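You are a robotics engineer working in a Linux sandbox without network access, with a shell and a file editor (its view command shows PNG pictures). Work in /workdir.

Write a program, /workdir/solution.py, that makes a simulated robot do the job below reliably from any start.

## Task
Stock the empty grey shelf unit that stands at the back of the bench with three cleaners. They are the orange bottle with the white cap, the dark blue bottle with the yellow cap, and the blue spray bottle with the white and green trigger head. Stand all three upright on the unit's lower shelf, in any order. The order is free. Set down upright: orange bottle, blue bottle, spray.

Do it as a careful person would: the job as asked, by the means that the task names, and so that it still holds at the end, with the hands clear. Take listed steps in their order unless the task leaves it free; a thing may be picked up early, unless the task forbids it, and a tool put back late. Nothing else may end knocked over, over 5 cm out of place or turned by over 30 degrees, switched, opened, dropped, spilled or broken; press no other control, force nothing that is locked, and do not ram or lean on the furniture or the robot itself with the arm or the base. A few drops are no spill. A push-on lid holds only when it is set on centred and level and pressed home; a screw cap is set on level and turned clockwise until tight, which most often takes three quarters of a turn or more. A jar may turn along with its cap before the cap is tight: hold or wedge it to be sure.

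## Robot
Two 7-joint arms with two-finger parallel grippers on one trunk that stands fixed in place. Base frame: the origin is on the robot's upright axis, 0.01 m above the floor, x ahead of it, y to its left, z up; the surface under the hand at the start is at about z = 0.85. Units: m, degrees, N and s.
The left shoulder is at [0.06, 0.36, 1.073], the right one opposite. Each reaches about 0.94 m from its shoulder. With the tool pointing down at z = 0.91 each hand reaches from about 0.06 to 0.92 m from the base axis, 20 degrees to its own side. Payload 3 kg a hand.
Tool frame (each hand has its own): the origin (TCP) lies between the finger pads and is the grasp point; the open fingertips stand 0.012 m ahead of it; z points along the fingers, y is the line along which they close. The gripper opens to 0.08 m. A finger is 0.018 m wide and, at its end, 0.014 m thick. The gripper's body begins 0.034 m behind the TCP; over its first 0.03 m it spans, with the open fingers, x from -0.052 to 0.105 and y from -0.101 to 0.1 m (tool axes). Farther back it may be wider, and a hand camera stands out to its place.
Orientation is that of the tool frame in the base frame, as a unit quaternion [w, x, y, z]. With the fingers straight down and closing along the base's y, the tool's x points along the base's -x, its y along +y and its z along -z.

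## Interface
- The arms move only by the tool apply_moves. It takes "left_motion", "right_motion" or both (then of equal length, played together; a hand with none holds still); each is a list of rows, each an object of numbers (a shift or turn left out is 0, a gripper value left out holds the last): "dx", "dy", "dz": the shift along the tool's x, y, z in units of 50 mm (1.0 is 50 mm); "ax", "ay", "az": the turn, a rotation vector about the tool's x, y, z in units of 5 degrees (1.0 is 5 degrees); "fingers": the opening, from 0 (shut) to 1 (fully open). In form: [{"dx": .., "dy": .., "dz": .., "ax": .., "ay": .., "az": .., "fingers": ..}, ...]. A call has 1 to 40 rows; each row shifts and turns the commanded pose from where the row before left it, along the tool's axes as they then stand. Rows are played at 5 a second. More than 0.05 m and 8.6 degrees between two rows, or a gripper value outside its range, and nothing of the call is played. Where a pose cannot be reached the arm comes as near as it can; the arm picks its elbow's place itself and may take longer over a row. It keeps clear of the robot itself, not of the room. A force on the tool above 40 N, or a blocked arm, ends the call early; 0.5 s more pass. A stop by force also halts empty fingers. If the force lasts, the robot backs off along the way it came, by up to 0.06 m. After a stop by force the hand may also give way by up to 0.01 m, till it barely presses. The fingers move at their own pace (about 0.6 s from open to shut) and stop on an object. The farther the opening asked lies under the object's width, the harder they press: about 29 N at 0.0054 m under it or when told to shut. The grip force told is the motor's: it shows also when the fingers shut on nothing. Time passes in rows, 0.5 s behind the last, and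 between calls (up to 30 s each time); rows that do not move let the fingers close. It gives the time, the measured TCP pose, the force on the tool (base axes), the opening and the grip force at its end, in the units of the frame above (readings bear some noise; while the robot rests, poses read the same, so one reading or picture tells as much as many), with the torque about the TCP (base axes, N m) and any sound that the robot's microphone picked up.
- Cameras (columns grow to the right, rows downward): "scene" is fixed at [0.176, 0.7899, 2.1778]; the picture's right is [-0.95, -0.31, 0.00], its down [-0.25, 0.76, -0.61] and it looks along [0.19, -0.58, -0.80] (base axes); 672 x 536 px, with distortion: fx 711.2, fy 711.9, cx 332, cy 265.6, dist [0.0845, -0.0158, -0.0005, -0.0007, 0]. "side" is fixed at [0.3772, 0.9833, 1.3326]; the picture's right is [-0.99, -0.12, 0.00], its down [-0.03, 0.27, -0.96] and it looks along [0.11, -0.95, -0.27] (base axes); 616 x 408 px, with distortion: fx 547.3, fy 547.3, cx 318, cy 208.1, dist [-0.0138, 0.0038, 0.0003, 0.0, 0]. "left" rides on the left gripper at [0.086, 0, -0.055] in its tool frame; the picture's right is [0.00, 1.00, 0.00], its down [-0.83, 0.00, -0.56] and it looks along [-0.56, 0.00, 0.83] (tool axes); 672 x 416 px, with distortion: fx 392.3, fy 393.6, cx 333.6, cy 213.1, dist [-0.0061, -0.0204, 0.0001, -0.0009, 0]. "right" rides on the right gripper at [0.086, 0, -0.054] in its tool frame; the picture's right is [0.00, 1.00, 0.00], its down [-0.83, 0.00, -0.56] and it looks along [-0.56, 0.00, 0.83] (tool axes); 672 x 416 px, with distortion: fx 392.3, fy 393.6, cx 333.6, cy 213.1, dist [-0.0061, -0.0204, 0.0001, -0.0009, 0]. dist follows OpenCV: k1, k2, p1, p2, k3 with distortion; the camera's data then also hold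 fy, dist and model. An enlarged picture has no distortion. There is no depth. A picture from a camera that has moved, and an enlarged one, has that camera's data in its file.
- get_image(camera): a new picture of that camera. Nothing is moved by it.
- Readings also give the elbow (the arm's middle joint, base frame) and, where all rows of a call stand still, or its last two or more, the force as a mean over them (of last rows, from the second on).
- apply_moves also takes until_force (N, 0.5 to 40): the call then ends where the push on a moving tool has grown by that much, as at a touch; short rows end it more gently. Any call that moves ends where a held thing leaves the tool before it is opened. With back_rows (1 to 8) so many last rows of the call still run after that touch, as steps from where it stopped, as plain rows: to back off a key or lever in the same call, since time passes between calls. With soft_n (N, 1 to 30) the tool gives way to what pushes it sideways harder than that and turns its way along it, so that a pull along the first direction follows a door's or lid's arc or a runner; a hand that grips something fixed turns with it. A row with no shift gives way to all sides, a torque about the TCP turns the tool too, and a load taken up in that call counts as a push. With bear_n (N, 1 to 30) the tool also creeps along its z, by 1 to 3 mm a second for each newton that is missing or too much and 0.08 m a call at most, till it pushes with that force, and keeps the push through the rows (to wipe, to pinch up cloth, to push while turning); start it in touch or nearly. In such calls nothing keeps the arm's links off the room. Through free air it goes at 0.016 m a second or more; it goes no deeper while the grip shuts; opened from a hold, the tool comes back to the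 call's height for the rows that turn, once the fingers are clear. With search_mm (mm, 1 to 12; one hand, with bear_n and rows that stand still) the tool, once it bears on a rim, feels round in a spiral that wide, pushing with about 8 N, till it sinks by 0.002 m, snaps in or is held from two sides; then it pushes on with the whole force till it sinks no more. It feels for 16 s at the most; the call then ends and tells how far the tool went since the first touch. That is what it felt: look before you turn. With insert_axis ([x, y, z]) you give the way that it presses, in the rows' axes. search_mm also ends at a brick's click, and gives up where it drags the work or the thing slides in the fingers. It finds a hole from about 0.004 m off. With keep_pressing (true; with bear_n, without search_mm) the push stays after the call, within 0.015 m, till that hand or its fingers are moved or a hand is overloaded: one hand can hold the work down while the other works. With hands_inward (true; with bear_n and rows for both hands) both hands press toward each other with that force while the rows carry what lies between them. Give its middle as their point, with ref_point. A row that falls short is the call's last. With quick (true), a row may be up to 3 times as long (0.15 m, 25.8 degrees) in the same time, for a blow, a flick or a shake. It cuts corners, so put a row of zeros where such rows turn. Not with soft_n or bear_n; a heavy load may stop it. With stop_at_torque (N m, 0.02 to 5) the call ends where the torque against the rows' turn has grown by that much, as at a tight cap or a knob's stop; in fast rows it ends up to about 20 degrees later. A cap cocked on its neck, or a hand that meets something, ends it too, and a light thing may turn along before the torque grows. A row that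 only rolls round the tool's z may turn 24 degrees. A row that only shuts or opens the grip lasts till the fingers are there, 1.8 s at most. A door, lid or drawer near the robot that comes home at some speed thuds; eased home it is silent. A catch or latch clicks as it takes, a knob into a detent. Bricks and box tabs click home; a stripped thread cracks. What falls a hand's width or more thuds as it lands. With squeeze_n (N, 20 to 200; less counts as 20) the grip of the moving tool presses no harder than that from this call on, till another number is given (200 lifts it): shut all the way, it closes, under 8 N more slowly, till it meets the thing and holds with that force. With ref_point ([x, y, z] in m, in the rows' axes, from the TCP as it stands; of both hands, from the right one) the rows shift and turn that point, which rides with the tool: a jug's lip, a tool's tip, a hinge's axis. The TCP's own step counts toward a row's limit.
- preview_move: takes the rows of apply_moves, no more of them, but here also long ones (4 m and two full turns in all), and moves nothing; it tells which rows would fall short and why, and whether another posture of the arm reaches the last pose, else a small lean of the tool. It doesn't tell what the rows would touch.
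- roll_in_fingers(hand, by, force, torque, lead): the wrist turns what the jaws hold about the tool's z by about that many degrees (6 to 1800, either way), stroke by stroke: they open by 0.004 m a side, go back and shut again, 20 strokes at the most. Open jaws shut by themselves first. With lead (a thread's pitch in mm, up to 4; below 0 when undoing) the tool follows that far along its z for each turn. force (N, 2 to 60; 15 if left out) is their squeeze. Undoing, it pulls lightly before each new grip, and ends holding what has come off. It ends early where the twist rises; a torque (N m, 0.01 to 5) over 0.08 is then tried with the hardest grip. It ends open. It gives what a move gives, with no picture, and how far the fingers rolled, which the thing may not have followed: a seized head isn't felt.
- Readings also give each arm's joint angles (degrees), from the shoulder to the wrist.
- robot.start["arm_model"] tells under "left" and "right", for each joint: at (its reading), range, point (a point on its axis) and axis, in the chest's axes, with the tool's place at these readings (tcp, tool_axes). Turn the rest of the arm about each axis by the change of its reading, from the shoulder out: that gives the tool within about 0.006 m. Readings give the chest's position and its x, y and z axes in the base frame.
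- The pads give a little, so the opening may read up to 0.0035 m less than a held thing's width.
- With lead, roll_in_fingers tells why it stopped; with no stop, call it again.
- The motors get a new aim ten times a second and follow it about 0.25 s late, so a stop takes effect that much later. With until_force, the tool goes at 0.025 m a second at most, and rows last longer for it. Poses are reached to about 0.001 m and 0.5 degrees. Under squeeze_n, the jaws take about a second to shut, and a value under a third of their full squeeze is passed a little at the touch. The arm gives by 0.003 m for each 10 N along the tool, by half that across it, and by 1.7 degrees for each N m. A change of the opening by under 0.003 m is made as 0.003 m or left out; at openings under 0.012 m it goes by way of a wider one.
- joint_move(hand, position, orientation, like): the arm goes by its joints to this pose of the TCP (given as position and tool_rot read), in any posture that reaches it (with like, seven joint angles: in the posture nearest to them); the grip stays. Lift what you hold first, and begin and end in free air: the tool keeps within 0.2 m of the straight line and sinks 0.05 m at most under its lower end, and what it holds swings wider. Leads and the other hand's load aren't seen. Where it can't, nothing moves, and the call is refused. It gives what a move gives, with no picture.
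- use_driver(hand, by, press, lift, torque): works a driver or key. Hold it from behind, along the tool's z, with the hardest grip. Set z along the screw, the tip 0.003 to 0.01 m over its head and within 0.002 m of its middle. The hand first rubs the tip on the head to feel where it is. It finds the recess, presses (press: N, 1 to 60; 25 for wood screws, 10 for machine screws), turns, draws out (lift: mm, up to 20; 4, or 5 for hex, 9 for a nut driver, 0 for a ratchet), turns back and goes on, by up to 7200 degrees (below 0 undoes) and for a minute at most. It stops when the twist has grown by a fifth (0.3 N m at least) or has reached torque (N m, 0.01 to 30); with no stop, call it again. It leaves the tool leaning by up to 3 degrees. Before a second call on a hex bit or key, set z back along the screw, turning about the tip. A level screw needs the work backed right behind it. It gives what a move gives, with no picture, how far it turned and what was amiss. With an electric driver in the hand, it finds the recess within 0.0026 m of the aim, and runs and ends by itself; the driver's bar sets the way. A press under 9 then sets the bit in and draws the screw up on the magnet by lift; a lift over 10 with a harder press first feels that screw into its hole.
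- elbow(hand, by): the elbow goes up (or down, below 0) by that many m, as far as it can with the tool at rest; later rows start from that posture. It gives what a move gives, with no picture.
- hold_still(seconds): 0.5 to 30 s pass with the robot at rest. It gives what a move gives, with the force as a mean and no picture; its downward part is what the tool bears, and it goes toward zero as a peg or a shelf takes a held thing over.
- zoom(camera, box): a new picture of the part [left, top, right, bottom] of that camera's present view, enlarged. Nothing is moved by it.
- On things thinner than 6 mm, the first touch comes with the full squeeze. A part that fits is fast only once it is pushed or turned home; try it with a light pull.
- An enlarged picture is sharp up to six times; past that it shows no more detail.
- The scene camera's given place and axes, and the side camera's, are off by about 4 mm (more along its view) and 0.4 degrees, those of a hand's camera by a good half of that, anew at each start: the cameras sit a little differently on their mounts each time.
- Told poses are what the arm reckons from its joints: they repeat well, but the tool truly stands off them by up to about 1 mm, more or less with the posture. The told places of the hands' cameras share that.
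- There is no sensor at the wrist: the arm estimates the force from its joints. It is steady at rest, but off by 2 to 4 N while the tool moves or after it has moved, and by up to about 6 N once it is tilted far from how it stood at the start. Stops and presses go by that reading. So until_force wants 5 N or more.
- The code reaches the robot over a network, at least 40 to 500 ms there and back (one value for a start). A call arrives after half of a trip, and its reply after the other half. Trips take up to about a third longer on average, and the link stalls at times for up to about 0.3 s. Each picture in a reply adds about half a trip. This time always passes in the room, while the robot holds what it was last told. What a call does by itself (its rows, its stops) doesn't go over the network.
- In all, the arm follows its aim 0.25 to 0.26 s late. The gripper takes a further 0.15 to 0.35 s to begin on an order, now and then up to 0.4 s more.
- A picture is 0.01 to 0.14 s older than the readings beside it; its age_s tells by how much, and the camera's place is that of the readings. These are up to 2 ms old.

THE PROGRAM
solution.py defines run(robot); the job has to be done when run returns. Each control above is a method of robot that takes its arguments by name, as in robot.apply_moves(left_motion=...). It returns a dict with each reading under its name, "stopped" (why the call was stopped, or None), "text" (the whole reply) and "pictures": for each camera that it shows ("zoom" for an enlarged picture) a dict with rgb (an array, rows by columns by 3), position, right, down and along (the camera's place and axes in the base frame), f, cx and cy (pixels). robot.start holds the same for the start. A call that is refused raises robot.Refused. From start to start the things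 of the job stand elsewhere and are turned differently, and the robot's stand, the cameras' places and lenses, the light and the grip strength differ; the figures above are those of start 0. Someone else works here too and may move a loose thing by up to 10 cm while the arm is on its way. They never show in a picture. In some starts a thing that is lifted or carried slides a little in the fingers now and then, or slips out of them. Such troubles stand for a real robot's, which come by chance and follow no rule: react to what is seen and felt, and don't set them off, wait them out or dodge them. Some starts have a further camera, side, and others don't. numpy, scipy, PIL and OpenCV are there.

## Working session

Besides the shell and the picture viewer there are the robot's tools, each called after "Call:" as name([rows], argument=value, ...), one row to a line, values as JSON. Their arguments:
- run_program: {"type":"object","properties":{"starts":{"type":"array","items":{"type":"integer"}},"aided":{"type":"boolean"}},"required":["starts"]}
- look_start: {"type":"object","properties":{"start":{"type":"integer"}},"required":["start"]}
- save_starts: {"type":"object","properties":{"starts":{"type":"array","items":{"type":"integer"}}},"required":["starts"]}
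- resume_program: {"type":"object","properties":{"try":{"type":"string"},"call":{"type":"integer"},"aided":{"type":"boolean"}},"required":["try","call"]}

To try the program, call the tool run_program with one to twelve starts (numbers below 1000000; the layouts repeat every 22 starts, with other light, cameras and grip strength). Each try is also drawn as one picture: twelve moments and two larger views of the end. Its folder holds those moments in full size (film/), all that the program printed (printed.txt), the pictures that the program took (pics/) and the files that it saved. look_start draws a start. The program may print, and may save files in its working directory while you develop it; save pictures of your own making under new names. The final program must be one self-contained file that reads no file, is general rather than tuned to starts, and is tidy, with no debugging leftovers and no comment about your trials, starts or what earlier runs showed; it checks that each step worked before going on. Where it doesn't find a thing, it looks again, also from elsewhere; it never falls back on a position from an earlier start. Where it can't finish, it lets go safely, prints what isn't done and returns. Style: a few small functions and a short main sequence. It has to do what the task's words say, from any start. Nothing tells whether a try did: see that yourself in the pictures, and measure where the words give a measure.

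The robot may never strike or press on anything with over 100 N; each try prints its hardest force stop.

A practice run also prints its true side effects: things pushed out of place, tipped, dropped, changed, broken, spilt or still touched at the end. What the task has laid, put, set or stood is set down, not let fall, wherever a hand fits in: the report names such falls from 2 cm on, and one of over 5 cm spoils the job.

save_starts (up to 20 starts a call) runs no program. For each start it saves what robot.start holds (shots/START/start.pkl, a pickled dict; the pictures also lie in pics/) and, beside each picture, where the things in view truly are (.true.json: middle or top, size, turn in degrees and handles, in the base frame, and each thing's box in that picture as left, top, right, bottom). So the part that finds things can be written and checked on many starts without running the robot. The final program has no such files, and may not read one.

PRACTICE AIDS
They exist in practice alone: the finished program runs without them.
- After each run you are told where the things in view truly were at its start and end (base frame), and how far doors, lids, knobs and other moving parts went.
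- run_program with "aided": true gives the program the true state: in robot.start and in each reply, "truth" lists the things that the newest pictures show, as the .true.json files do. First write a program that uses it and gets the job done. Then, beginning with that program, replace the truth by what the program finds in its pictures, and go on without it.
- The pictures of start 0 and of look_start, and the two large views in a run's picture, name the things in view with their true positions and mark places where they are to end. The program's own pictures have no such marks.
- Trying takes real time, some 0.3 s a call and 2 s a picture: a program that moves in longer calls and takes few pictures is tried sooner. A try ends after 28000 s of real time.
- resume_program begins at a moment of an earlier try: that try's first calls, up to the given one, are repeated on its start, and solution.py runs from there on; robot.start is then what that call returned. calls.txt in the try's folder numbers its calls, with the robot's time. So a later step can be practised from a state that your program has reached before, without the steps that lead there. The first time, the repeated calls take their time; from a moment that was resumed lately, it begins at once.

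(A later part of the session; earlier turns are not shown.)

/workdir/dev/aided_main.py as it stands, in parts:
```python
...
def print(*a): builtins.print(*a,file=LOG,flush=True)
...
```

Call:
run_program(starts=[123,124,125,126])

```text
start 123: the program ran to its end; ended at 337 s after 130 calls; force stops 0; side effects: none; picture: runs/036_start123/film.png
truly, at the start (base frame, m): bathroom cleaner bottle middle [0.412, 0.151, 0.975], turned 19.0 degrees; lower display shelf top [0.906, 0.007, 0.932], turned -86.0 degrees; toilet gel bottle middle [0.498, -0.385, 0.956], turned -37.0 degrees; glass cleaner spray middle [0.666, -0.183, 0.991], turned -148.0 degrees; bathroom cleaner cap middle [0.412, 0.151, 1.076], turned 19.0 degrees; toilet gel cap middle [0.498, -0.385, 1.057], turned -37.0 degrees; front glass spray trigger middle [0.692, -0.166, 1.075], turned to -0.0 degrees (shut 0.0, open 20.0); boxed bulb middle [0.687, -0.32, 0.919], turned -74.0 degrees
truly, at the end (base frame, m): bathroom cleaner bottle middle [0.876, 0.129, 1.045], turned 11.0 degrees; lower display shelf top [0.906, 0.007, 0.932], turned -86.0 degrees; toilet gel bottle middle [0.91, -0.121, 1.026], turned 20.0 degrees; glass cleaner spray middle [0.907, 0.011, 1.061], turned -142.0 degrees
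truly, parts that move: front glass spray trigger turns from 0 (shut) to 20 (open) degrees: -0 at the start, -0 to -0 on the way, -0 at the end; print key slides from 0 (shut) to 2 (open) mm: -0 at the start, -0 to -0 on the way, -0 at the end; clear key slides from 0 (shut) to 2 (open) mm: -0 at the start, -0 to -0 on the way, -0 at the end; labeller roll lid turns from 0 (shut) to 105 (open) degrees: -0 at the start, -0 to -0 on the way, -0 at the end; left bench drawer slides from 0 (shut) to 330 (open) mm: 0 at the start, 0 to 0 on the way, 0 at the end
All three stand on the lower shelf.

start 124: the program ran to its end; ended at 415 s after 174 calls; force stops 0; side effects: none; picture: runs/036_start124/film.png
truly, at the start (base frame, m): bathroom cleaner bottle middle [0.327, 0.183, 0.964], turned 22.0 degrees; lower display shelf top [0.857, 0.085, 0.921], turned -87.0 degrees; toilet gel bottle middle [0.259, -0.276, 0.945], turned -164.0 degrees; glass cleaner spray middle [0.338, 0.016, 0.98], turned -51.0 degrees; bathroom cleaner cap middle [0.327, 0.183, 1.065], turned 22.0 degrees; boxed bulb middle [0.644, -0.238, 0.908], turned -75.0 degrees; print key middle [0.717, -0.374, 0.953], slid to -0.0 (shut 0.0, open 0.002); toilet gel cap middle [0.259, -0.276, 1.046], turned -164.0 degrees; clear key middle [0.72, -0.429, 0.953], slid to -0.0 (shut 0.0, open 0.002); labeller roll lid middle [0.805, -0.399, 0.957], turned to -0.0 degrees (shut 0.0, open 105.0); front glass spray trigger middle [0.318, 0.041, 1.064], turned to -0.0 degrees (shut 0.0, open 20.0)
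truly, at the end (base frame, m): bathroom cleaner bottle middle [0.833, 0.084, 1.034], turned -29.0 degrees; lower display shelf top [0.857, 0.085, 0.921], turned -87.0 degrees; toilet gel bottle middle [0.84, 0.209, 1.015], turned -22.0 degrees; glass cleaner spray middle [0.86, -0.045, 1.05], turned 138.0 degrees
truly, parts that move: print key slides from 0 (shut) to 2 (open) mm: -0 at the start, -0 to -0 on the way, -0 at the end; clear key slides from 0 (shut) to 2 (open) mm: -0 at the start, -0 to -0 on the way, -0 at the end; labeller roll lid turns from 0 (shut) to 105 (open) degrees: -0 at the start, -0 to -0 on the way, -0 at the end; front glass spray trigger turns from 0 (shut) to 20 (open) degrees: -0 at the start, -0 to -0 on the way, -0 at the end; left bench drawer slides from 0 (shut) to 330 (open) mm: 0 at the start, 0 to 0 on the way, 0 at the end
All three stand on the lower shelf.

start 125: the program ran to its end; ended at 370 s after 142 calls; force stops 0; side effects: none; picture: runs/036_start125/film.png
truly, at the start (base frame, m): bathroom cleaner bottle middle [0.365, 0.117, 0.975], turned 35.0 degrees; lower display shelf top [0.911, -0.004, 0.932], turned -88.0 degrees; toilet gel bottle middle [0.299, -0.245, 0.956], turned -73.0 degrees; glass cleaner spray middle [0.464, -0.245, 0.991], turned 68.0 degrees; front glass spray trigger middle [0.452, -0.274, 1.076], turned to -0.0 degrees (shut 0.0, open 20.0); toilet gel cap middle [0.299, -0.245, 1.057], turned -73.0 degrees; bathroom cleaner cap middle [0.365, 0.117, 1.077], turned 35.0 degrees
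truly, at the end (base frame, m): bathroom cleaner bottle middle [0.897, -0.01, 1.045], turned 0.0 degrees; lower display shelf top [0.911, -0.004, 0.932], turned -88.0 degrees; toilet gel bottle middle [0.89, -0.137, 1.026], turned 2.0 degrees; glass cleaner spray middle [0.902, 0.11, 1.061], turned 149.0 degrees
truly, parts that move: front glass spray trigger turns from 0 (shut) to 20 (open) degrees: -0 at the start, -0 to -0 on the way, -0 at the end; left bench drawer slides from 0 (shut) to 330 (open) mm: 0 at the start, 0 to 0 on the way, 0 at the end; print key slides from 0 (shut) to 2 (open) mm: -0 at the start, -0 to -0 on the way, -0 at the end; clear key slides from 0 (shut) to 2 (open) mm: -0 at the start, -0 to -0 on the way, -0 at the end; labeller roll lid turns from 0 (shut) to 105 (open) degrees: -0 at the start, -0 to -0 on the way, -0 at the end
All three stand on the lower shelf.

start 126: the program ran to its end; ended at 349 s after 158 calls; force stops 0; side effects: none; picture: runs/036_start126/film.png
truly, at the start (base frame, m): bathroom cleaner bottle middle [0.4, 0.064, 0.981], turned 36.0 degrees; lower display shelf top [0.92, -0.002, 0.938], turned -85.0 degrees; toilet gel bottle middle [0.335, -0.176, 0.962], turned 57.0 degrees; glass cleaner spray middle [0.457, -0.258, 0.997], turned 66.0 degrees; bathroom cleaner cap middle [0.4, 0.064, 1.082], turned 36.0 degrees; front glass spray trigger middle [0.444, -0.287, 1.081], turned to -0.0 degrees (shut 0.0, open 20.0); toilet gel cap middle [0.335, -0.176, 1.063], turned 57.0 degrees; boxed bulb middle [0.776, -0.326, 0.925], turned -73.0 degrees; print key middle [0.793, -0.465, 0.97], slid to -0.0 (shut 0.0, open 0.002)
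truly, at the end (base frame, m): bathroom cleaner bottle middle [0.914, -0.005, 1.051], turned 1.0 degrees; lower display shelf top [0.92, -0.002, 0.938], turned -85.0 degrees; toilet gel bottle middle [0.924, -0.131, 1.032], turned 23.0 degrees; glass cleaner spray middle [0.907, 0.117, 1.067], turned 174.0 degrees
truly, parts that move: front glass spray trigger turns from 0 (shut) to 20 (open) degrees: -0 at the start, -0 to -0 on the way, -0 at the end; print key slides from 0 (shut) to 2 (open) mm: -0 at the start, -0 to -0 on the way, -0 at the end; clear key slides from 0 (shut) to 2 (open) mm: -0 at the start, -0 to -0 on the way, -0 at the end; left bench drawer slides from 0 (shut) to 330 (open) mm: 0 at the start, 0 to 0 on the way, 0 at the end; labeller roll lid turns from 0 (shut) to 105 (open) degrees: -0 at the start, -0 to -0 on the way, -0 at the end
All three stand on the lower shelf.
```

Call:
run_program(starts=[127,128,129,130])

```text
start 127: the program ran to its end; ended at 324 s after 151 calls; force stops 0; side effects: none; picture: runs/037_start127/film.png
truly, at the start (base frame, m): bathroom cleaner bottle middle [0.421, 0.129, 0.98], turned -30.0 degrees; lower display shelf top [0.904, -0.021, 0.937], turned -95.0 degrees; toilet gel bottle middle [0.453, -0.272, 0.961], turned 119.0 degrees; glass cleaner spray middle [0.578, 0.154, 0.996], turned 132.0 degrees; toilet gel cap middle [0.453, -0.272, 1.062], turned 119.0 degrees; front glass spray trigger middle [0.599, 0.131, 1.081], turned to -0.0 degrees (shut 0.0, open 20.0); bathroom cleaner cap middle [0.421, 0.129, 1.082], turned -30.0 degrees; boxed bulb middle [0.68, -0.264, 0.925], turned -83.0 degrees
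truly, at the end (base frame, m): bathroom cleaner bottle middle [0.906, 0.103, 1.051], turned -21.0 degrees; lower display shelf top [0.904, -0.021, 0.937], turned -95.0 degrees; toilet gel bottle middle [0.883, -0.146, 1.031], turned 179.0 degrees; glass cleaner spray middle [0.9, -0.016, 1.066], turned -145.0 degrees
truly, parts that move: front glass spray trigger turns from 0 (shut) to 20 (open) degrees: -0 at the start, -0 to -0 on the way, -0 at the end; left bench drawer slides from 0 (shut) to 330 (open) mm: 0 at the start, 0 to 0 on the way, 0 at the end; print key slides from 0 (shut) to 2 (open) mm: -0 at the start, -0 to -0 on the way, -0 at the end; labeller roll lid turns from 0 (shut) to 105 (open) degrees: -0 at the start, -0 to -0 on the way, -0 at the end; clear key slides from 0 (shut) to 2 (open) mm: -0 at the start, -0 to -0 on the way, -0 at the end
All three stand on the lower shelf.

start 128: the program ran to its end; ended at 361 s after 134 calls; force stops 0; side effects: none; picture: runs/037_start128/film.png
truly, at the start (base frame, m): bathroom cleaner bottle middle [0.429, 0.207, 0.97], turned -44.0 degrees; lower display shelf top [0.891, 0.007, 0.927], turned -93.0 degrees; toilet gel bottle middle [0.481, -0.137, 0.951], turned -133.0 degrees; glass cleaner spray middle [0.578, 0.108, 0.986], turned 60.0 degrees; bathroom cleaner cap middle [0.429, 0.207, 1.072], turned -44.0 degrees; toilet gel cap middle [0.481, -0.137, 1.052], turned -133.0 degrees; front glass spray trigger middle [0.562, 0.081, 1.071], turned to -0.0 degrees (shut 0.0, open 20.0); boxed bulb middle [0.679, -0.224, 0.915], turned -81.0 degrees; print key middle [0.703, -0.434, 0.959], slid to -0.0 (shut 0.0, open 0.002); clear key middle [0.7, -0.489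, 0.959], slid to -0.0 (shut 0.0, open 0.002)
truly, at the end (base frame, m): bathroom cleaner bottle middle [0.877, -0.116, 1.04], turned 11.0 degrees; lower display shelf top [0.891, 0.007, 0.927], turned -93.0 degrees; toilet gel bottle middle [0.89, 0.132, 1.021], turned -26.0 degrees; glass cleaner spray middle [0.888, 0.004, 1.056], turned 144.0 degrees
truly, parts that move: front glass spray trigger turns from 0 (shut) to 20 (open) degrees: -0 at the start, -0 to -0 on the way, -0 at the end; print key slides from 0 (shut) to 2 (open) mm: -0 at the start, -0 to -0 on the way, -0 at the end; clear key slides from 0 (shut) to 2 (open) mm: -0 at the start, -0 to -0 on the way, -0 at the end; left bench drawer slides from 0 (shut) to 330 (open) mm: 0 at the start, 0 to 0 on the way, 0 at the end; labeller roll lid turns from 0 (shut) to 105 (open) degrees: -0 at the start, -0 to -0 on the way, -0 at the end
All three stand on the lower shelf.

start 129: the program ran to its end; ended at 452 s after 218 calls; force stops 1, the hardest at 40 N; side effects: none; picture: runs/037_start129/film.png
truly, at the start (base frame, m): bathroom cleaner bottle middle [0.368, 0.122, 0.969], turned 30.0 degrees; lower display shelf top [0.892, 0.02, 0.926], turned -86.0 degrees; toilet gel bottle middle [0.535, -0.205, 0.95], turned -176.0 degrees; glass cleaner spray middle [0.615, -0.098, 0.985], turned -175.0 degrees; toilet gel cap middle [0.535, -0.205, 1.051], turned -176.0 degrees; front glass spray trigger middle [0.646, -0.095, 1.07], turned to -0.0 degrees (shut 0.0, open 20.0); bathroom cleaner cap middle [0.368, 0.122, 1.071], turned 30.0 degrees; boxed bulb middle [0.711, -0.263, 0.914], turned -74.0 degrees; print key middle [0.758, -0.44, 0.958],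 slid to -0.0 (shut 0.0, open 0.002); clear key middle [0.762, -0.495, 0.958], slid to -0.0 (shut 0.0, open 0.002); labeller roll lid middle [0.846, -0.464, 0.962], turned to -0.0 degrees (shut 0.0, open 105.0)
truly, at the end (base frame, m): bathroom cleaner bottle middle [0.858, 0.154, 1.039], turned -22.0 degrees; lower display shelf top [0.892, 0.02, 0.926], turned -86.0 degrees; toilet gel bottle middle [0.875, -0.097, 1.02], turned -178.0 degrees; glass cleaner spray middle [0.87, 0.024, 1.055], turned 141.0 degrees
truly, parts that move: front glass spray trigger turns from 0 (shut) to 20 (open) degrees: -0 at the start, -0 to -0 on the way, -0 at the end; print key slides from 0 (shut) to 2 (open) mm: -0 at the start, -0 to -0 on the way, -0 at the end; clear key slides from 0 (shut) to 2 (open) mm: -0 at the start, -0 to -0 on the way, -0 at the end; labeller roll lid turns from 0 (shut) to 105 (open) degrees: -0 at the start, -0 to -0 on the way, -0 at the end; left bench drawer slides from 0 (shut) to 330 (open) mm: 0 at the start, 0 to 0 on the way, 0 at the end
All three stand on the lower shelf.

start 130: the program ran to its end; ended at 307 s after 133 calls; force stops 1, the hardest at 40 N; side effects: bath cleaner was dropped, not set down; picture: runs/037_start130/film.png
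truly, at the start (base frame, m): bathroom cleaner bottle middle [0.395, 0.144, 0.97], turned 121.0 degrees; lower display shelf top [0.894, 0.038, 0.928], turned -83.0 degrees; toilet gel bottle middle [0.456, -0.178, 0.951], turned 136.0 degrees; glass cleaner spray middle [0.66, -0.042, 0.986], turned 169.0 degrees; toilet gel cap middle [0.456, -0.178, 1.052], turned 136.0 degrees; bathroom cleaner cap middle [0.395, 0.144, 1.072], turned 121.0 degrees; front glass spray trigger middle [0.691, -0.048, 1.071], turned to -0.0 degrees (shut 0.0, open 20.0); boxed bulb middle [0.723, -0.226, 0.915], turned -71.0 degrees; print key middle [0.781, -0.428, 0.959], slid to -0.0 (shut 0.0, open 0.002); clear key middle [0.787, -0.483, 0.959], slid to -0.0 (shut 0.0, open 0.002); labeller roll lid middle [0.87, -0.448, 0.963], turned to -0.0 degrees (shut 0.0, open 105.0)
truly, at the end (base frame, m): bathroom cleaner bottle middle [0.661, 0.055, 0.88], turned -109.0 degrees; lower display shelf top [0.894, 0.038, 0.928], turned -83.0 degrees; toilet gel bottle middle [0.9, -0.088, 1.021], turned -154.0 degrees; glass cleaner spray middle [0.891, 0.042, 1.056], turned -140.0 degrees
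truly, parts that move: front glass spray trigger turns from 0 (shut) to 20 (open) degrees: -0 at the start, -0 to -0 on the way, -0 at the end; print key slides from 0 (shut) to 2 (open) mm: -0 at the start, -0 to -0 on the way, -0 at the end; clear key slides from 0 (shut) to 2 (open) mm: -0 at the start, -0 to -0 on the way, -0 at the end; labeller roll lid turns from 0 (shut) to 105 (open) degrees: -0 at the start, -0 to -0 on the way, -0 at the end; left bench drawer slides from 0 (shut) to 330 (open) mm: 0 at the start, 0 to 0 on the way, 0 at the end
Not on the lower shelf: orange bottle
```

View /workdir/runs/036_start124/film.png

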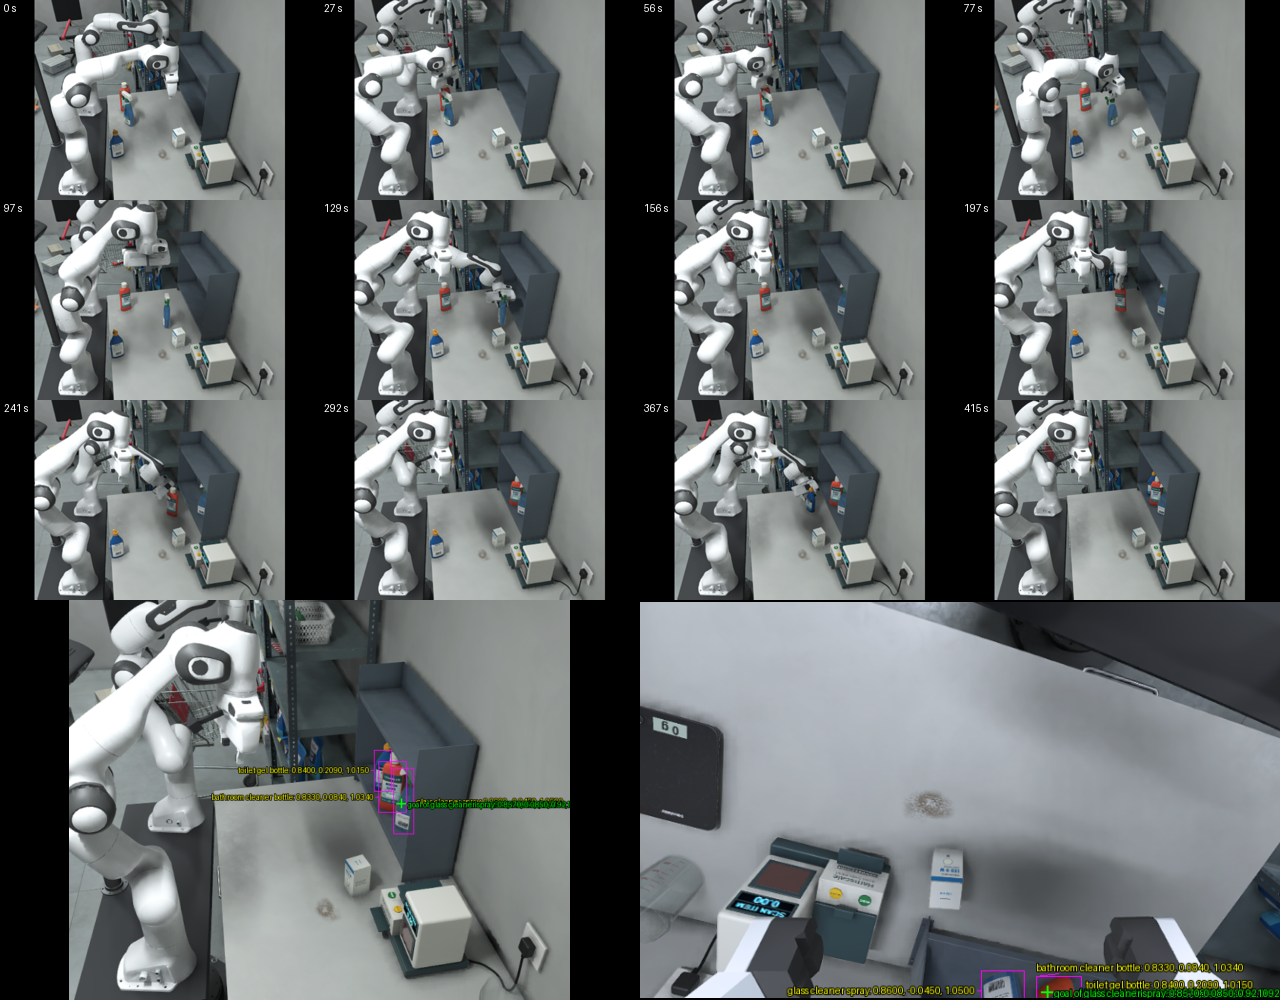

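View /workdir/runs/037_start130/film.png

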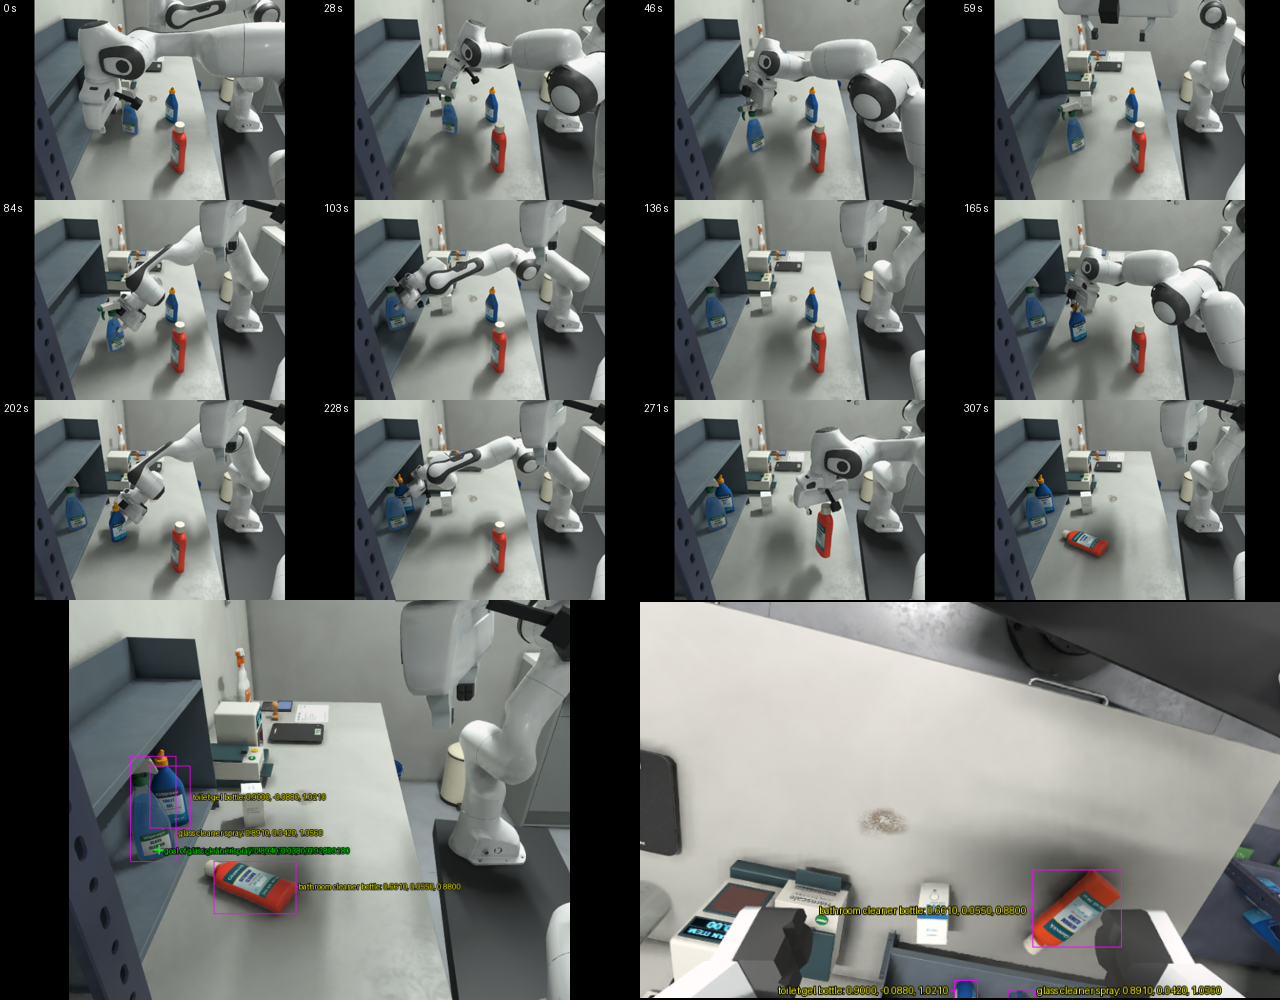

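```bash
cd /workdir/runs/037_start130; ls . film; tail -45 calls.txt | cut -c1-260; cat ../../dev/moves.py; cat ../../dev/x_show.py; cat ../../dev/replay.py
```

```text
.:
calls.txt
film
film.png
pics
printed.txt
solution.py

film:
00_0s.png
01_28s.png
02_46s.png
03_59s.png
04_84s.png
05_103s.png
06_136s.png
07_165s.png
08_202s.png
09_228s.png
10_271s.png
11_307s.png
89 217.7 s apply_moves
90 221.2 s apply_moves
91 225.4 s apply_moves
92 228.0 s apply_moves
93 229.4 s apply_moves
94 231.2 s apply_moves
95 236.7 s apply_moves
96 238.4 s apply_moves
97 238.7 s get_image
98 239.2 s get_image
99 241.8 s apply_moves
100 242.1 s get_image
101 242.5 s get_image
102 245.8 s apply_moves
103 246.1 s get_image
104 246.5 s get_image
105 252.7 s apply_moves
106 255.9 s joint_move
107 259.1 s apply_moves
108 259.4 s get_image
109 263.5 s apply_moves
110 265.1 s apply_moves
111 267.0 s apply_moves
112 268.8 s apply_moves
113 270.5 s apply_moves
114 273.9 s apply_moves
115 275.6 s apply_moves
116 275.9 s get_image
117 276.3 s get_image
118 279.0 s apply_moves
119 279.2 s get_image
120 279.7 s get_image
121 283.0 s apply_moves
122 283.3 s get_image
123 283.7 s get_image
124 289.6 s apply_moves
125 289.8 s get_image
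126 290.2 s get_image
127 292.6 s apply_moves
128 292.8 s get_image
129 293.3 s get_image
130 296.0 s apply_moves
131 296.3 s get_image
132 296.7 s get_image
133 306.9 s apply_moves
import glob,sys,json,numpy as np
for d in sorted(glob.glob('/workdir/runs/%s*'%sys.argv[1])):
    c=[l.split()[-1] for l in open(d+'/calls.txt')]; out=[]
    for k in range(1,len(c)-1):
        if c[k]=='get_image' and 'get_image' not in (c[k-1],c[k+1]):
            n=c[k+1:].index('get_image'); f=glob.glob(d+'/pics/*.json'); out.append(f'c{k+1}:{n}')
    print(d.split('/')[-1],len(out),*out)

def run(robot):
    s=robot.start; print(s.get('stopped'),{k:s[k] for k in s if k.startswith('right_') and 'elbow' not in k})
    print([(t['name'],t['centre'],t['yaw'],t['tilt']) for t in robot.get_image(camera='right').get('truth',[]) if 'gel bottle' in t['name']])
import glob,json,sys
from vision import *
np.set_printoptions(precision=0,suppress=True,linewidth=200)
def pics(run):
    out=[]
    for f in sorted(glob.glob(f'/workdir/runs/{run}/pics/*.png')):
        k,h=f.split('/')[-1][:-4].split('_')
        if int(k): out.append((int(k),h,{**json.load(open(f[:-3]+'json')),'rgb':cv2.imread(f)[:,:,::-1].copy()}))
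    return out
def surveys(run):
    P=pics(run); wh={}; cur=[]
    for k,h,p in P+[(0,None,None)]:
        if p and p['position'][2]>1.31: cur.append(View(p,h,wh.setdefault(h,white_of(p))))
        elif cur:
            o=calibrate(cur); yield k,[v.mounted(o) for v in cur],p and View(p,h,wh[h]).mounted(o); cur=[]
if __name__=='__main__':
    sh=None
    for k,V,c in surveys(sys.argv[1]):
        sh=sh or find_shelf(V); W=find_bottles(V,sh)
        print(k,len(V),' | '.join(f"{n[:3]} {local(p[0],sh)*1000} {bearing(p[1][:,0]):.0f}{'' if upright(p) else ' FALLEN'} {fit_bottle([c],n,p,[.005])[1] if c else 0:.2f}" for n,p in W.items()),flush=True)
```

View /workdir/runs/037_start130/film/10_271s.png

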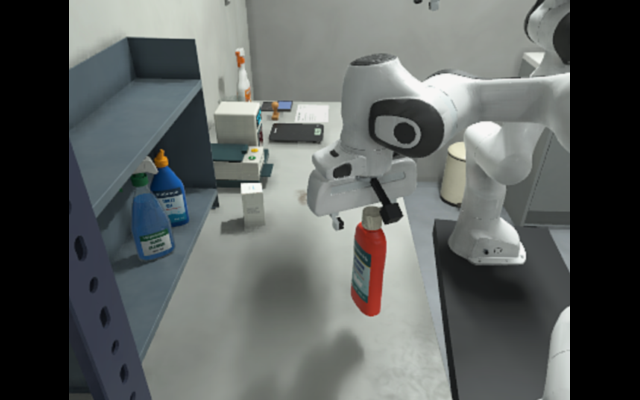

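```bash
cd /workdir/dev; cat build.py; cat hooks.py; cat brief.sh; python moves.py 037; python moves.py 036
```

```text
import sys,re
parts=[open('/workdir/dev/'+f).read() for f in ('motion.py','vision.py','main.py')]
s='\n\n'.join(re.sub(r'^from (motion|vision) import \*\n\n','',p) for p in parts)
for f in sys.argv[1:]: s+=open('/workdir/dev/'+f).read()
open('/workdir/solution.py','w').write(s); print(len(s.split('\n')),'lines')

# ---------------------------------------------------------------- DEV HOOKS
import pickle, time, traceback
NAMES={'orange bottle':'bathroom cleaner bottle','blue bottle':'toilet gel bottle','spray':'glass cleaner spray'}
LOG=open('log.txt','w'); TRUE={}; EVENTS=[]; STATE={'held':None,'hand':None,'calls':0}
np.set_printoptions(precision=0,suppress=True,linewidth=200)
def log(*a): print(*a,file=LOG,flush=True)
class Spy:
    def __init__(self,robot):
        self.r=robot; self.start=robot.start; self.Refused=robot.Refused; self.note(robot.start)
    def note(self,r):
        for t in r.get('truth',[]):
            o=TRUE.get(t['name'])
            if o and 'size' in t and 'centre' in t and 'cap' not in t['name'] and 'trigger' not in t['name'] and np.linalg.norm(np.subtract(o['centre'],t['centre']))>0.003 and t['name']!=NAMES.get(STATE['held']):
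                log('   MOVED',t['name'],o['centre'],o['yaw'],'->',t['centre'],t['yaw'],t.get('tilt'),'t',r.get('time'))
            TRUE[t['name']]=t
    def __getattr__(self,k):
        f=getattr(self.r,k)
        def call(**kw):
            r=f(**kw); STATE['calls']+=1; self.note(r)
            if r.get('stopped') and 'as much as was asked' not in r['stopped']: log('   STOP call',STATE['calls'],r['stopped'][:90])
            if k=='joint_move': log('   homed')
            if k=='apply_moves' and STATE['held'] and STATE['hand']+'_motion' in kw:
                h=STATE['hand']; t=TRUE.get(NAMES[STATE['held']]); s=f"   c{STATE['calls']} t={r['time']} z={r[h+'_position'][2]:.3f} gap={r[h+'_finger_gap']:.4f} g={r[h+'_grip_force']:.0f} Fz={r[h+'_ft_force'][2]}"
                if t:
                    w,*xyz=r[h+'_tool_rot']; A=Rotation.from_quat([*xyz,w]).as_matrix(); hd=bearing(A[:,1])-90
                    s+=f" rel={spin(hd).T@(np.array(t['centre'])+spin(t['yaw'])[:,0]*(.0085 if STATE['held']=='spray' and t['tilt']<45 else 0)-r[h+'_position'])*1000} yaw={wrap(t['yaw']-hd):.0f} tilt={t['tilt']}"
                log(s+(' touch' if r['stopped'] and 'until_force' in kw else ''))
            return r
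        return call
def true_foot(n):
    t=TRUE[NAMES[n]]; p=np.array([*t['centre'][:2],t['foot_top_z'][0]])
    return p+(spin(t['yaw'])[:,0]*0.0085 if n=='spray' else 0)
_View=View
class View(_View):
    def __init__(self,p,h,w): super().__init__(p,h,w); self.picture,self.white=p,w
    def mounted(self,o): self.picture={**self.picture,'hand':self.hand,'offset':o[self.hand]}; return super().mounted(o)
def dump(kind,**kw):
    EVENTS.append(kind); pickle.dump(dict(kw,truth=dict(TRUE)),open(f'ev{len(EVENTS):02d}_{kind}.pkl','wb'))
def pack(views): return [({**v.picture,'rgb':cv2.imencode('.png',v.picture['rgb'])[1]},v.white) for v in views]
_survey,_take,_let_go,_next_move,_run,_still=survey,take,let_go,next_move,run,still_there
def survey(rig,shelf=None):
    W,views=_survey(rig,shelf); dump('survey',views=pack(views),world=tuple(W)); out=[]
    for n in BOTTLES:
        if n not in W.places: out.append(n[:3]+' NOT FOUND'); continue
        p=W.places[n]; s=f"{n[:3]} {'SHELF' if shelved(p,W.shelf) else 'up' if upright(p) else 'FALLEN'} {local(p[0],W.shelf)*1000}"
        if NAMES[n] in TRUE:
            t=TRUE[NAMES[n]]
            if t['tilt']<5: s+=f" err{(p[0]-true_foot(n))*1000} {(bearing(p[1][:,0])-t['yaw']+90)%180-90:.0f}"
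            else: s+=f" tilt {np.degrees(np.arccos(min(1,p[1][2,2]))):.0f} true {t['tilt']} err{(p[0]+p[1][:,2]*t['size'][2]/2-t['centre'])*1000}"
        out.append(s)
    if 'boxed bulb' in TRUE and W.clutter: out.append(f"box{(W.clutter[0][0]-TRUE['boxed bulb']['centre'])[:2]*1000}")
    log(f'SURVEY c{STATE["calls"]} ev{len(EVENTS)} n={len(views)}',' | '.join(out)); return W,views
def next_move(W,arms):
    t0=time.time(); m=_next_move(W,arms)
    if m: c=m.carry; log(f"MOVE {m.name} {m.hand} h{c[0][3]:.0f}>{c[-1][3]:.0f} d{c[0][4]:.0f}>{c[-1][4]:.0f} z{c[0][2]:.3f} {'' if m.pinch else 'RAKE '}cost {m.cost:.2f} to {local(after(m,W).places[m.name][0],W.shelf)*1000} {time.time()-t0:.0f}s")
    return m
def still_there(view,name,place):
    dump('close',views=pack([view]),name=name,place=place); r=_still(view,name,place); STATE['held']=name
    if not r: log('   NOT THERE')
    return r
def take(rig,move,W,views,confirmed):
    c=confirmed
    STATE['hand']=move.hand; STATE['move']=move
    if c: STATE['held']=move.name
    return _take(rig,move,W,views,c)
def let_go(rig,hand,shelf):
    r=_let_go(rig,hand,shelf); STATE["held"]=None; return r
def run(robot):
    try: _run(Spy(robot))
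    except Exception: log(traceback.format_exc()); raise
for f in /workdir/runs/$1*/log.txt; do echo "== $(basename $(dirname $f))"; awk '/^MOVE/{printf "%s %s %s %s %s %s %s| ",substr($2,1,3),($3=="bottle"?substr($4,1,1):substr($3,1,1)),($3=="bottle"?$5:$4),($3=="bottle"?$6:$5),(/RAKE/?"RAKE":""),"",$NF} /STOP|NOT THERE|MOVED|FALLEN|NOT FOUND|TOPPL|Error/{print ""; print substr($0,1,(/STOP/?80:230)); if(/STOP/){getline; print}}' $f; echo; done
037_start127 6 c13:7 c32:12 c56:12 c80:16 c108:11 c130:12
037_start128 5 c13:15 c40:11 c63:13 c88:13 c113:12
037_start129 9 c13:7 c32:11 c55:13 c79:15 c106:7 c125:11 c148:14 c174:9 c195:14
037_start130 5 c13:10 c35:12 c59:12 c83:13 c108:7
036_start123 5 c13:10 c35:12 c59:15 c86:11 c108:13
036_start124 7 c13:3 c28:12 c52:14 c78:12 c102:12 c126:14 c152:13
036_start125 5 c13:17 c42:12 c66:14 c92:18 c121:12
036_start126 6 c13:16 c41:12 c65:11 c87:13 c112:13 c137:12
```

```bash
cd /workdir/dev; cat > x_show.py <<'EOF'

def run(robot):
    s=robot.start; print(s.get('stopped'),{k:s[k] for k in s if k.startswith(HH+'_') and 'elbow' not in k and 'joint' not in k})
    print([l for l in s.get('text','').split('\n') if not l.startswith(('left','right','chest','time'))])
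    r=robot.get_image(camera=HH)
    print([(t['name'],t['centre'],t['yaw'],t['tilt'],t.get('size')) for t in r.get('truth',[]) if NN in t['name']])
    robot.get_image(camera='scene')
HH='left'; NN='bathroom'
EOF
python build.py x_show.py
```

```text
907 lines
```

Call:
resume_program(try="037_start130", call=109, aided=true)

```text
start 130: the program ran to its end; ended at 264 s after 2 calls; force stops 0; side effects: none; picture: runs/038_start130/film.png
truly, at the start (base frame, m): bathroom cleaner bottle middle [0.395, 0.144, 0.97], turned 121.0 degrees; lower display shelf top [0.894, 0.038, 0.928], turned -83.0 degrees; toilet gel bottle middle [0.456, -0.178, 0.951], turned 136.0 degrees; glass cleaner spray middle [0.66, -0.042, 0.986], turned 169.0 degrees; toilet gel cap middle [0.456, -0.178, 1.052], turned 136.0 degrees; bathroom cleaner cap middle [0.395, 0.144, 1.072], turned 121.0 degrees; front glass spray trigger middle [0.691, -0.048, 1.071], turned to -0.0 degrees (shut 0.0, open 20.0); boxed bulb middle [0.723, -0.226, 0.915], turned -71.0 degrees; print key middle [0.781, -0.428, 0.959], slid to -0.0 (shut 0.0, open 0.002); clear key middle [0.787, -0.483, 0.959], slid to -0.0 (shut 0.0, open 0.002); labeller roll lid middle [0.87, -0.448, 0.963], turned to -0.0 degrees (shut 0.0, open 105.0)
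truly, at the end (base frame, m): bathroom cleaner bottle middle [0.395, 0.144, 0.97], turned 121.0 degrees; lower display shelf top [0.894, 0.038, 0.928], turned -83.0 degrees; toilet gel bottle middle [0.9, -0.088, 1.021], turned -154.0 degrees; glass cleaner spray middle [0.891, 0.042, 1.056], turned -140.0 degrees; bathroom cleaner cap middle [0.395, 0.144, 1.072], turned 121.0 degrees; left bench drawer middle [0.411, -0.099, 0.738], slid to 0.0 (shut 0.0, open 0.33)
truly, parts that move: front glass spray trigger turns from 0 (shut) to 20 (open) degrees: -0 at the start, -0 to -0 on the way, -0 at the end; print key slides from 0 (shut) to 2 (open) mm: -0 at the start, -0 to -0 on the way, -0 at the end; clear key slides from 0 (shut) to 2 (open) mm: -0 at the start, -0 to -0 on the way, -0 at the end; labeller roll lid turns from 0 (shut) to 105 (open) degrees: -0 at the start, -0 to -0 on the way, -0 at the end; left bench drawer slides from 0 (shut) to 330 (open) mm: 0 at the start, 0 to 0 on the way, 0 at the end
None {'left_position': [0.3969, 0.1432, 1.0677], 'left_tool_rot': [0.0, 0.484, 0.875, -0.001], 'left_ft_force': [0.9, -1.5, 1.6], 'left_torque': [0.26, 0.0, 0.03], 'left_finger_gap': 0.0796, 'left_grip_force': 0.1}
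[]
[('bathroom cleaner bottle', [0.395, 0.144, 0.97], 121.0, 0, [0.086, 0.045, 0.226]), ('bathroom cleaner cap', [0.395, 0.144, 1.072], 121.0, 0, [0.037, 0.037, 0.03])]
```

Call:
resume_program(try="037_start130", call=110, aided=true)

```text
start 130: the program ran to its end; ended at 266 s after 2 calls; force stops 0; side effects: bath cleaner/cap is still touched; picture: runs/039_start130/film.png
truly, at the start (base frame, m): bathroom cleaner bottle middle [0.395, 0.144, 0.97], turned 121.0 degrees; lower display shelf top [0.894, 0.038, 0.928], turned -83.0 degrees; toilet gel bottle middle [0.456, -0.178, 0.951], turned 136.0 degrees; glass cleaner spray middle [0.66, -0.042, 0.986], turned 169.0 degrees; toilet gel cap middle [0.456, -0.178, 1.052], turned 136.0 degrees; bathroom cleaner cap middle [0.395, 0.144, 1.072], turned 121.0 degrees; front glass spray trigger middle [0.691, -0.048, 1.071], turned to -0.0 degrees (shut 0.0, open 20.0); boxed bulb middle [0.723, -0.226, 0.915], turned -71.0 degrees; print key middle [0.781, -0.428, 0.959], slid to -0.0 (shut 0.0, open 0.002); clear key middle [0.787, -0.483, 0.959], slid to -0.0 (shut 0.0, open 0.002); labeller roll lid middle [0.87, -0.448, 0.963], turned to -0.0 degrees (shut 0.0, open 105.0)
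truly, at the end (base frame, m): bathroom cleaner bottle middle [0.396, 0.144, 0.971], turned 121.0 degrees; lower display shelf top [0.894, 0.038, 0.928], turned -83.0 degrees; toilet gel bottle middle [0.9, -0.088, 1.021], turned -154.0 degrees; glass cleaner spray middle [0.891, 0.042, 1.056], turned -140.0 degrees; bathroom cleaner cap middle [0.396, 0.144, 1.072], turned 121.0 degrees; left bench drawer middle [0.411, -0.099, 0.738], slid to 0.0 (shut 0.0, open 0.33)
truly, parts that move: front glass spray trigger turns from 0 (shut) to 20 (open) degrees: -0 at the start, -0 to -0 on the way, -0 at the end; print key slides from 0 (shut) to 2 (open) mm: -0 at the start, -0 to -0 on the way, -0 at the end; clear key slides from 0 (shut) to 2 (open) mm: -0 at the start, -0 to -0 on the way, -0 at the end; labeller roll lid turns from 0 (shut) to 105 (open) degrees: -0 at the start, -0 to -0 on the way, -0 at the end; left bench drawer slides from 0 (shut) to 330 (open) mm: 0 at the start, 0 to 0 on the way, 0 at the end
None {'left_position': [0.3969, 0.1431, 1.0679], 'left_tool_rot': [0.0, 0.484, 0.875, -0.001], 'left_ft_force': [0.5, -2.0, 1.5], 'left_mean force': [0.77, -1.79, 1.66], 'left_torque': [0.3, 0.0, 0.02], 'left_finger_gap': 0.036, 'left_grip_force': 41.2}
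[]
[('bathroom cleaner bottle', [0.396, 0.144, 0.971], 121.0, 0, [0.086, 0.045, 0.226]), ('bathroom cleaner cap', [0.396, 0.144, 1.072], 121.0, 0, [0.037, 0.037, 0.03])]
```

Call:
resume_program(try="037_start130", call=111, aided=true)

```text
start 130: the program ran to its end; ended at 268 s after 2 calls; force stops 0; side effects: bath cleaner/cap is still touched; picture: runs/040_start130/film.png
truly, at the start (base frame, m): bathroom cleaner bottle middle [0.395, 0.144, 0.97], turned 121.0 degrees; lower display shelf top [0.894, 0.038, 0.928], turned -83.0 degrees; toilet gel bottle middle [0.456, -0.178, 0.951], turned 136.0 degrees; glass cleaner spray middle [0.66, -0.042, 0.986], turned 169.0 degrees; toilet gel cap middle [0.456, -0.178, 1.052], turned 136.0 degrees; bathroom cleaner cap middle [0.395, 0.144, 1.072], turned 121.0 degrees; front glass spray trigger middle [0.691, -0.048, 1.071], turned to -0.0 degrees (shut 0.0, open 20.0); boxed bulb middle [0.723, -0.226, 0.915], turned -71.0 degrees; print key middle [0.781, -0.428, 0.959], slid to -0.0 (shut 0.0, open 0.002); clear key middle [0.787, -0.483, 0.959], slid to -0.0 (shut 0.0, open 0.002); labeller roll lid middle [0.87, -0.448, 0.963], turned to -0.0 degrees (shut 0.0, open 105.0)
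truly, at the end (base frame, m): bathroom cleaner bottle middle [0.396, 0.145, 1.001], turned 121.0 degrees; lower display shelf top [0.894, 0.038, 0.928], turned -83.0 degrees; toilet gel bottle middle [0.9, -0.088, 1.021], turned -154.0 degrees; glass cleaner spray middle [0.891, 0.042, 1.056], turned -140.0 degrees; bathroom cleaner cap middle [0.396, 0.145, 1.103], turned 121.0 degrees; left bench drawer middle [0.411, -0.099, 0.738], slid to 0.0 (shut 0.0, open 0.33)
truly, parts that move: front glass spray trigger turns from 0 (shut) to 20 (open) degrees: -0 at the start, -0 to -0 on the way, -0 at the end; print key slides from 0 (shut) to 2 (open) mm: -0 at the start, -0 to -0 on the way, -0 at the end; clear key slides from 0 (shut) to 2 (open) mm: -0 at the start, -0 to -0 on the way, -0 at the end; labeller roll lid turns from 0 (shut) to 105 (open) degrees: -0 at the start, -0 to -0 on the way, -0 at the end; left bench drawer slides from 0 (shut) to 330 (open) mm: 0 at the start, 0 to 0 on the way, 0 at the end
None {'left_position': [0.3966, 0.1441, 1.0989], 'left_tool_rot': [0.0, 0.488, 0.873, -0.002], 'left_ft_force': [-1.2, -0.3, -5.8], 'left_torque': [0.05, -0.21, 0.19], 'left_finger_gap': 0.0359, 'left_grip_force': 40.8}
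[]
[('bathroom cleaner bottle', [0.396, 0.145, 1.001], 121.0, 0, [0.086, 0.045, 0.226]), ('bathroom cleaner cap', [0.396, 0.145, 1.103], 121.0, 0, [0.037, 0.037, 0.03])]
```

Call:
resume_program(try="037_start130", call=112, aided=true)

```text
start 130: the program ran to its end; ended at 270 s after 2 calls; force stops 0; side effects: none; picture: runs/041_start130/film.png
truly, at the start (base frame, m): bathroom cleaner bottle middle [0.395, 0.144, 0.97], turned 121.0 degrees; lower display shelf top [0.894, 0.038, 0.928], turned -83.0 degrees; toilet gel bottle middle [0.456, -0.178, 0.951], turned 136.0 degrees; glass cleaner spray middle [0.66, -0.042, 0.986], turned 169.0 degrees; toilet gel cap middle [0.456, -0.178, 1.052], turned 136.0 degrees; bathroom cleaner cap middle [0.395, 0.144, 1.072], turned 121.0 degrees; front glass spray trigger middle [0.691, -0.048, 1.071], turned to -0.0 degrees (shut 0.0, open 20.0); boxed bulb middle [0.723, -0.226, 0.915], turned -71.0 degrees; print key middle [0.781, -0.428, 0.959], slid to -0.0 (shut 0.0, open 0.002); clear key middle [0.787, -0.483, 0.959], slid to -0.0 (shut 0.0, open 0.002); labeller roll lid middle [0.87, -0.448, 0.963], turned to -0.0 degrees (shut 0.0, open 105.0)
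truly, at the end (base frame, m): bathroom cleaner bottle middle [0.395, 0.145, 0.97], turned 121.0 degrees; lower display shelf top [0.894, 0.038, 0.928], turned -83.0 degrees; toilet gel bottle middle [0.9, -0.088, 1.021], turned -154.0 degrees; glass cleaner spray middle [0.891, 0.042, 1.056], turned -140.0 degrees; bathroom cleaner cap middle [0.395, 0.145, 1.072], turned 121.0 degrees; left bench drawer middle [0.411, -0.099, 0.738], slid to 0.0 (shut 0.0, open 0.33)
truly, parts that move: front glass spray trigger turns from 0 (shut) to 20 (open) degrees: -0 at the start, -0 to -0 on the way, -0 at the end; print key slides from 0 (shut) to 2 (open) mm: -0 at the start, -0 to -0 on the way, -0 at the end; clear key slides from 0 (shut) to 2 (open) mm: -0 at the start, -0 to -0 on the way, -0 at the end; labeller roll lid turns from 0 (shut) to 105 (open) degrees: -0 at the start, -0 to -0 on the way, -0 at the end; left bench drawer slides from 0 (shut) to 330 (open) mm: 0 at the start, 0 to 0 on the way, 0 at the end
None {'left_position': [0.3969, 0.144, 1.0984], 'left_tool_rot': [0.0, 0.488, 0.873, -0.001], 'left_ft_force': [-0.9, -2.2, 0.8], 'left_mean force': [-0.92, -1.6, -0.79], 'left_torque': [0.28, -0.15, 0.19], 'left_finger_gap': 0.0799, 'left_grip_force': 0.0}
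[]
[('bathroom cleaner bottle', [0.395, 0.145, 0.97], 121.0, 0, [0.086, 0.045, 0.226]), ('bathroom cleaner cap', [0.395, 0.145, 1.072], 121.0, 0, [0.037, 0.037, 0.03])]
```

```bash
cd /workdir/dev; python build.py hooks.py; sed -n 100,125p ../runs/037_start129/calls.txt | tr '\n' ';'; echo; sed -n 170,200p ../runs/037_start129/calls.txt | tr '\n' ';'; echo; sed -n 10,30p ../runs/037_start129/calls.txt | tr '\n' ';'; echo; export OMP_NUM_THREADS=1; (python replay.py 037_start129 > o1.txt 2>&1 &) ; python replay.py 037_start130
```

```text
970 lines
100 207.8 s apply_moves;101 207.9 s get_image;102 208.1 s get_image;103 213.0 s apply_moves;104 216.6 s joint_move;105 220.8 s apply_moves;106 220.9 s get_image;107 224.8 s apply_moves;108 226.5 s apply_moves;109 228.0 s apply_moves;110 229.5 s apply_moves;111 231.1 s apply_moves;112 235.5 s apply_moves;113 237.1 s apply_moves;114 237.3 s get_image;115 237.5 s get_image;116 239.9 s apply_moves;117 240.0 s get_image;118 240.2 s get_image;119 243.3 s apply_moves;120 243.4 s get_image;121 243.7 s get_image;122 248.8 s apply_moves;123 252.3 s joint_move;124 256.4 s apply_moves;125 256.6 s get_image;
170 347.6 s get_image;171 352.9 s apply_moves;172 356.6 s joint_move;173 360.0 s apply_moves;174 360.2 s get_image;175 364.1 s apply_moves;176 365.7 s apply_moves;177 367.5 s apply_moves;178 370.7 s apply_moves;179 372.9 s apply_moves;180 374.3 s apply_moves;181 375.9 s apply_moves;182 379.7 s apply_moves;183 381.3 s apply_moves;184 381.4 s get_image;185 381.7 s get_image;186 384.1 s apply_moves;187 384.2 s get_image;188 384.4 s get_image;189 387.6 s apply_moves;190 387.7 s get_image;191 387.9 s get_image;192 393.4 s apply_moves;193 395.1 s joint_move;194 400.3 s apply_moves;195 400.5 s get_image;196 404.4 s apply_moves;197 406.3 s apply_moves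;198 408.1 s apply_moves;199 411.3 s apply_moves;200 414.5 s apply_moves;
10 16.8 s apply_moves;11 20.8 s joint_move;12 24.4 s apply_moves;13 24.5 s get_image;14 28.4 s apply_moves;15 29.9 s apply_moves;16 31.9 s apply_moves;17 33.3 s apply_moves;18 34.9 s apply_moves;19 38.7 s apply_moves;20 40.3 s apply_moves;21 40.4 s get_image;22 40.6 s get_image;23 43.0 s apply_moves;24 43.2 s get_image;25 43.4 s get_image;26 46.5 s apply_moves;27 46.6 s get_image;28 46.8 s get_image;29 52.4 s apply_moves;30 56.3 s joint_move;
16 6 ora [-483.  163.  -70.] 122 0.00 | blu [-460. -165.  -70.] 137 0.00 | spr [-248.  -51.  -70.] 169 0.20
45 6 ora [-484.  163.  -70.] -58 0.00 | blu [-462. -165.  -70.] 137 0.00 | spr [-200.   68.  -70.] -133 0.23
76 6 ora [-484.  162.  -70.] 123 0.00 | blu [-462. -166.  -70.] 138 0.32 | spr [-8. -1.  0.] -137 0.00
105 6 ora [-483.  162.  -70.] 124 0.00 | blu [-199.   -2.  -70.] -134 0.28 | spr [-8. -1.  0.] -135 0.20
135 6 ora [-484.  162.  -70.] 122 0.33 | blu [ -10. -127.    0.] -152 0.00 | spr [-7. -0.  0.] -138 0.00
0 12 blu [ -10. -126.    0.] -153 0.00 | spr [-7.  0.  0.] -138 0.00
```

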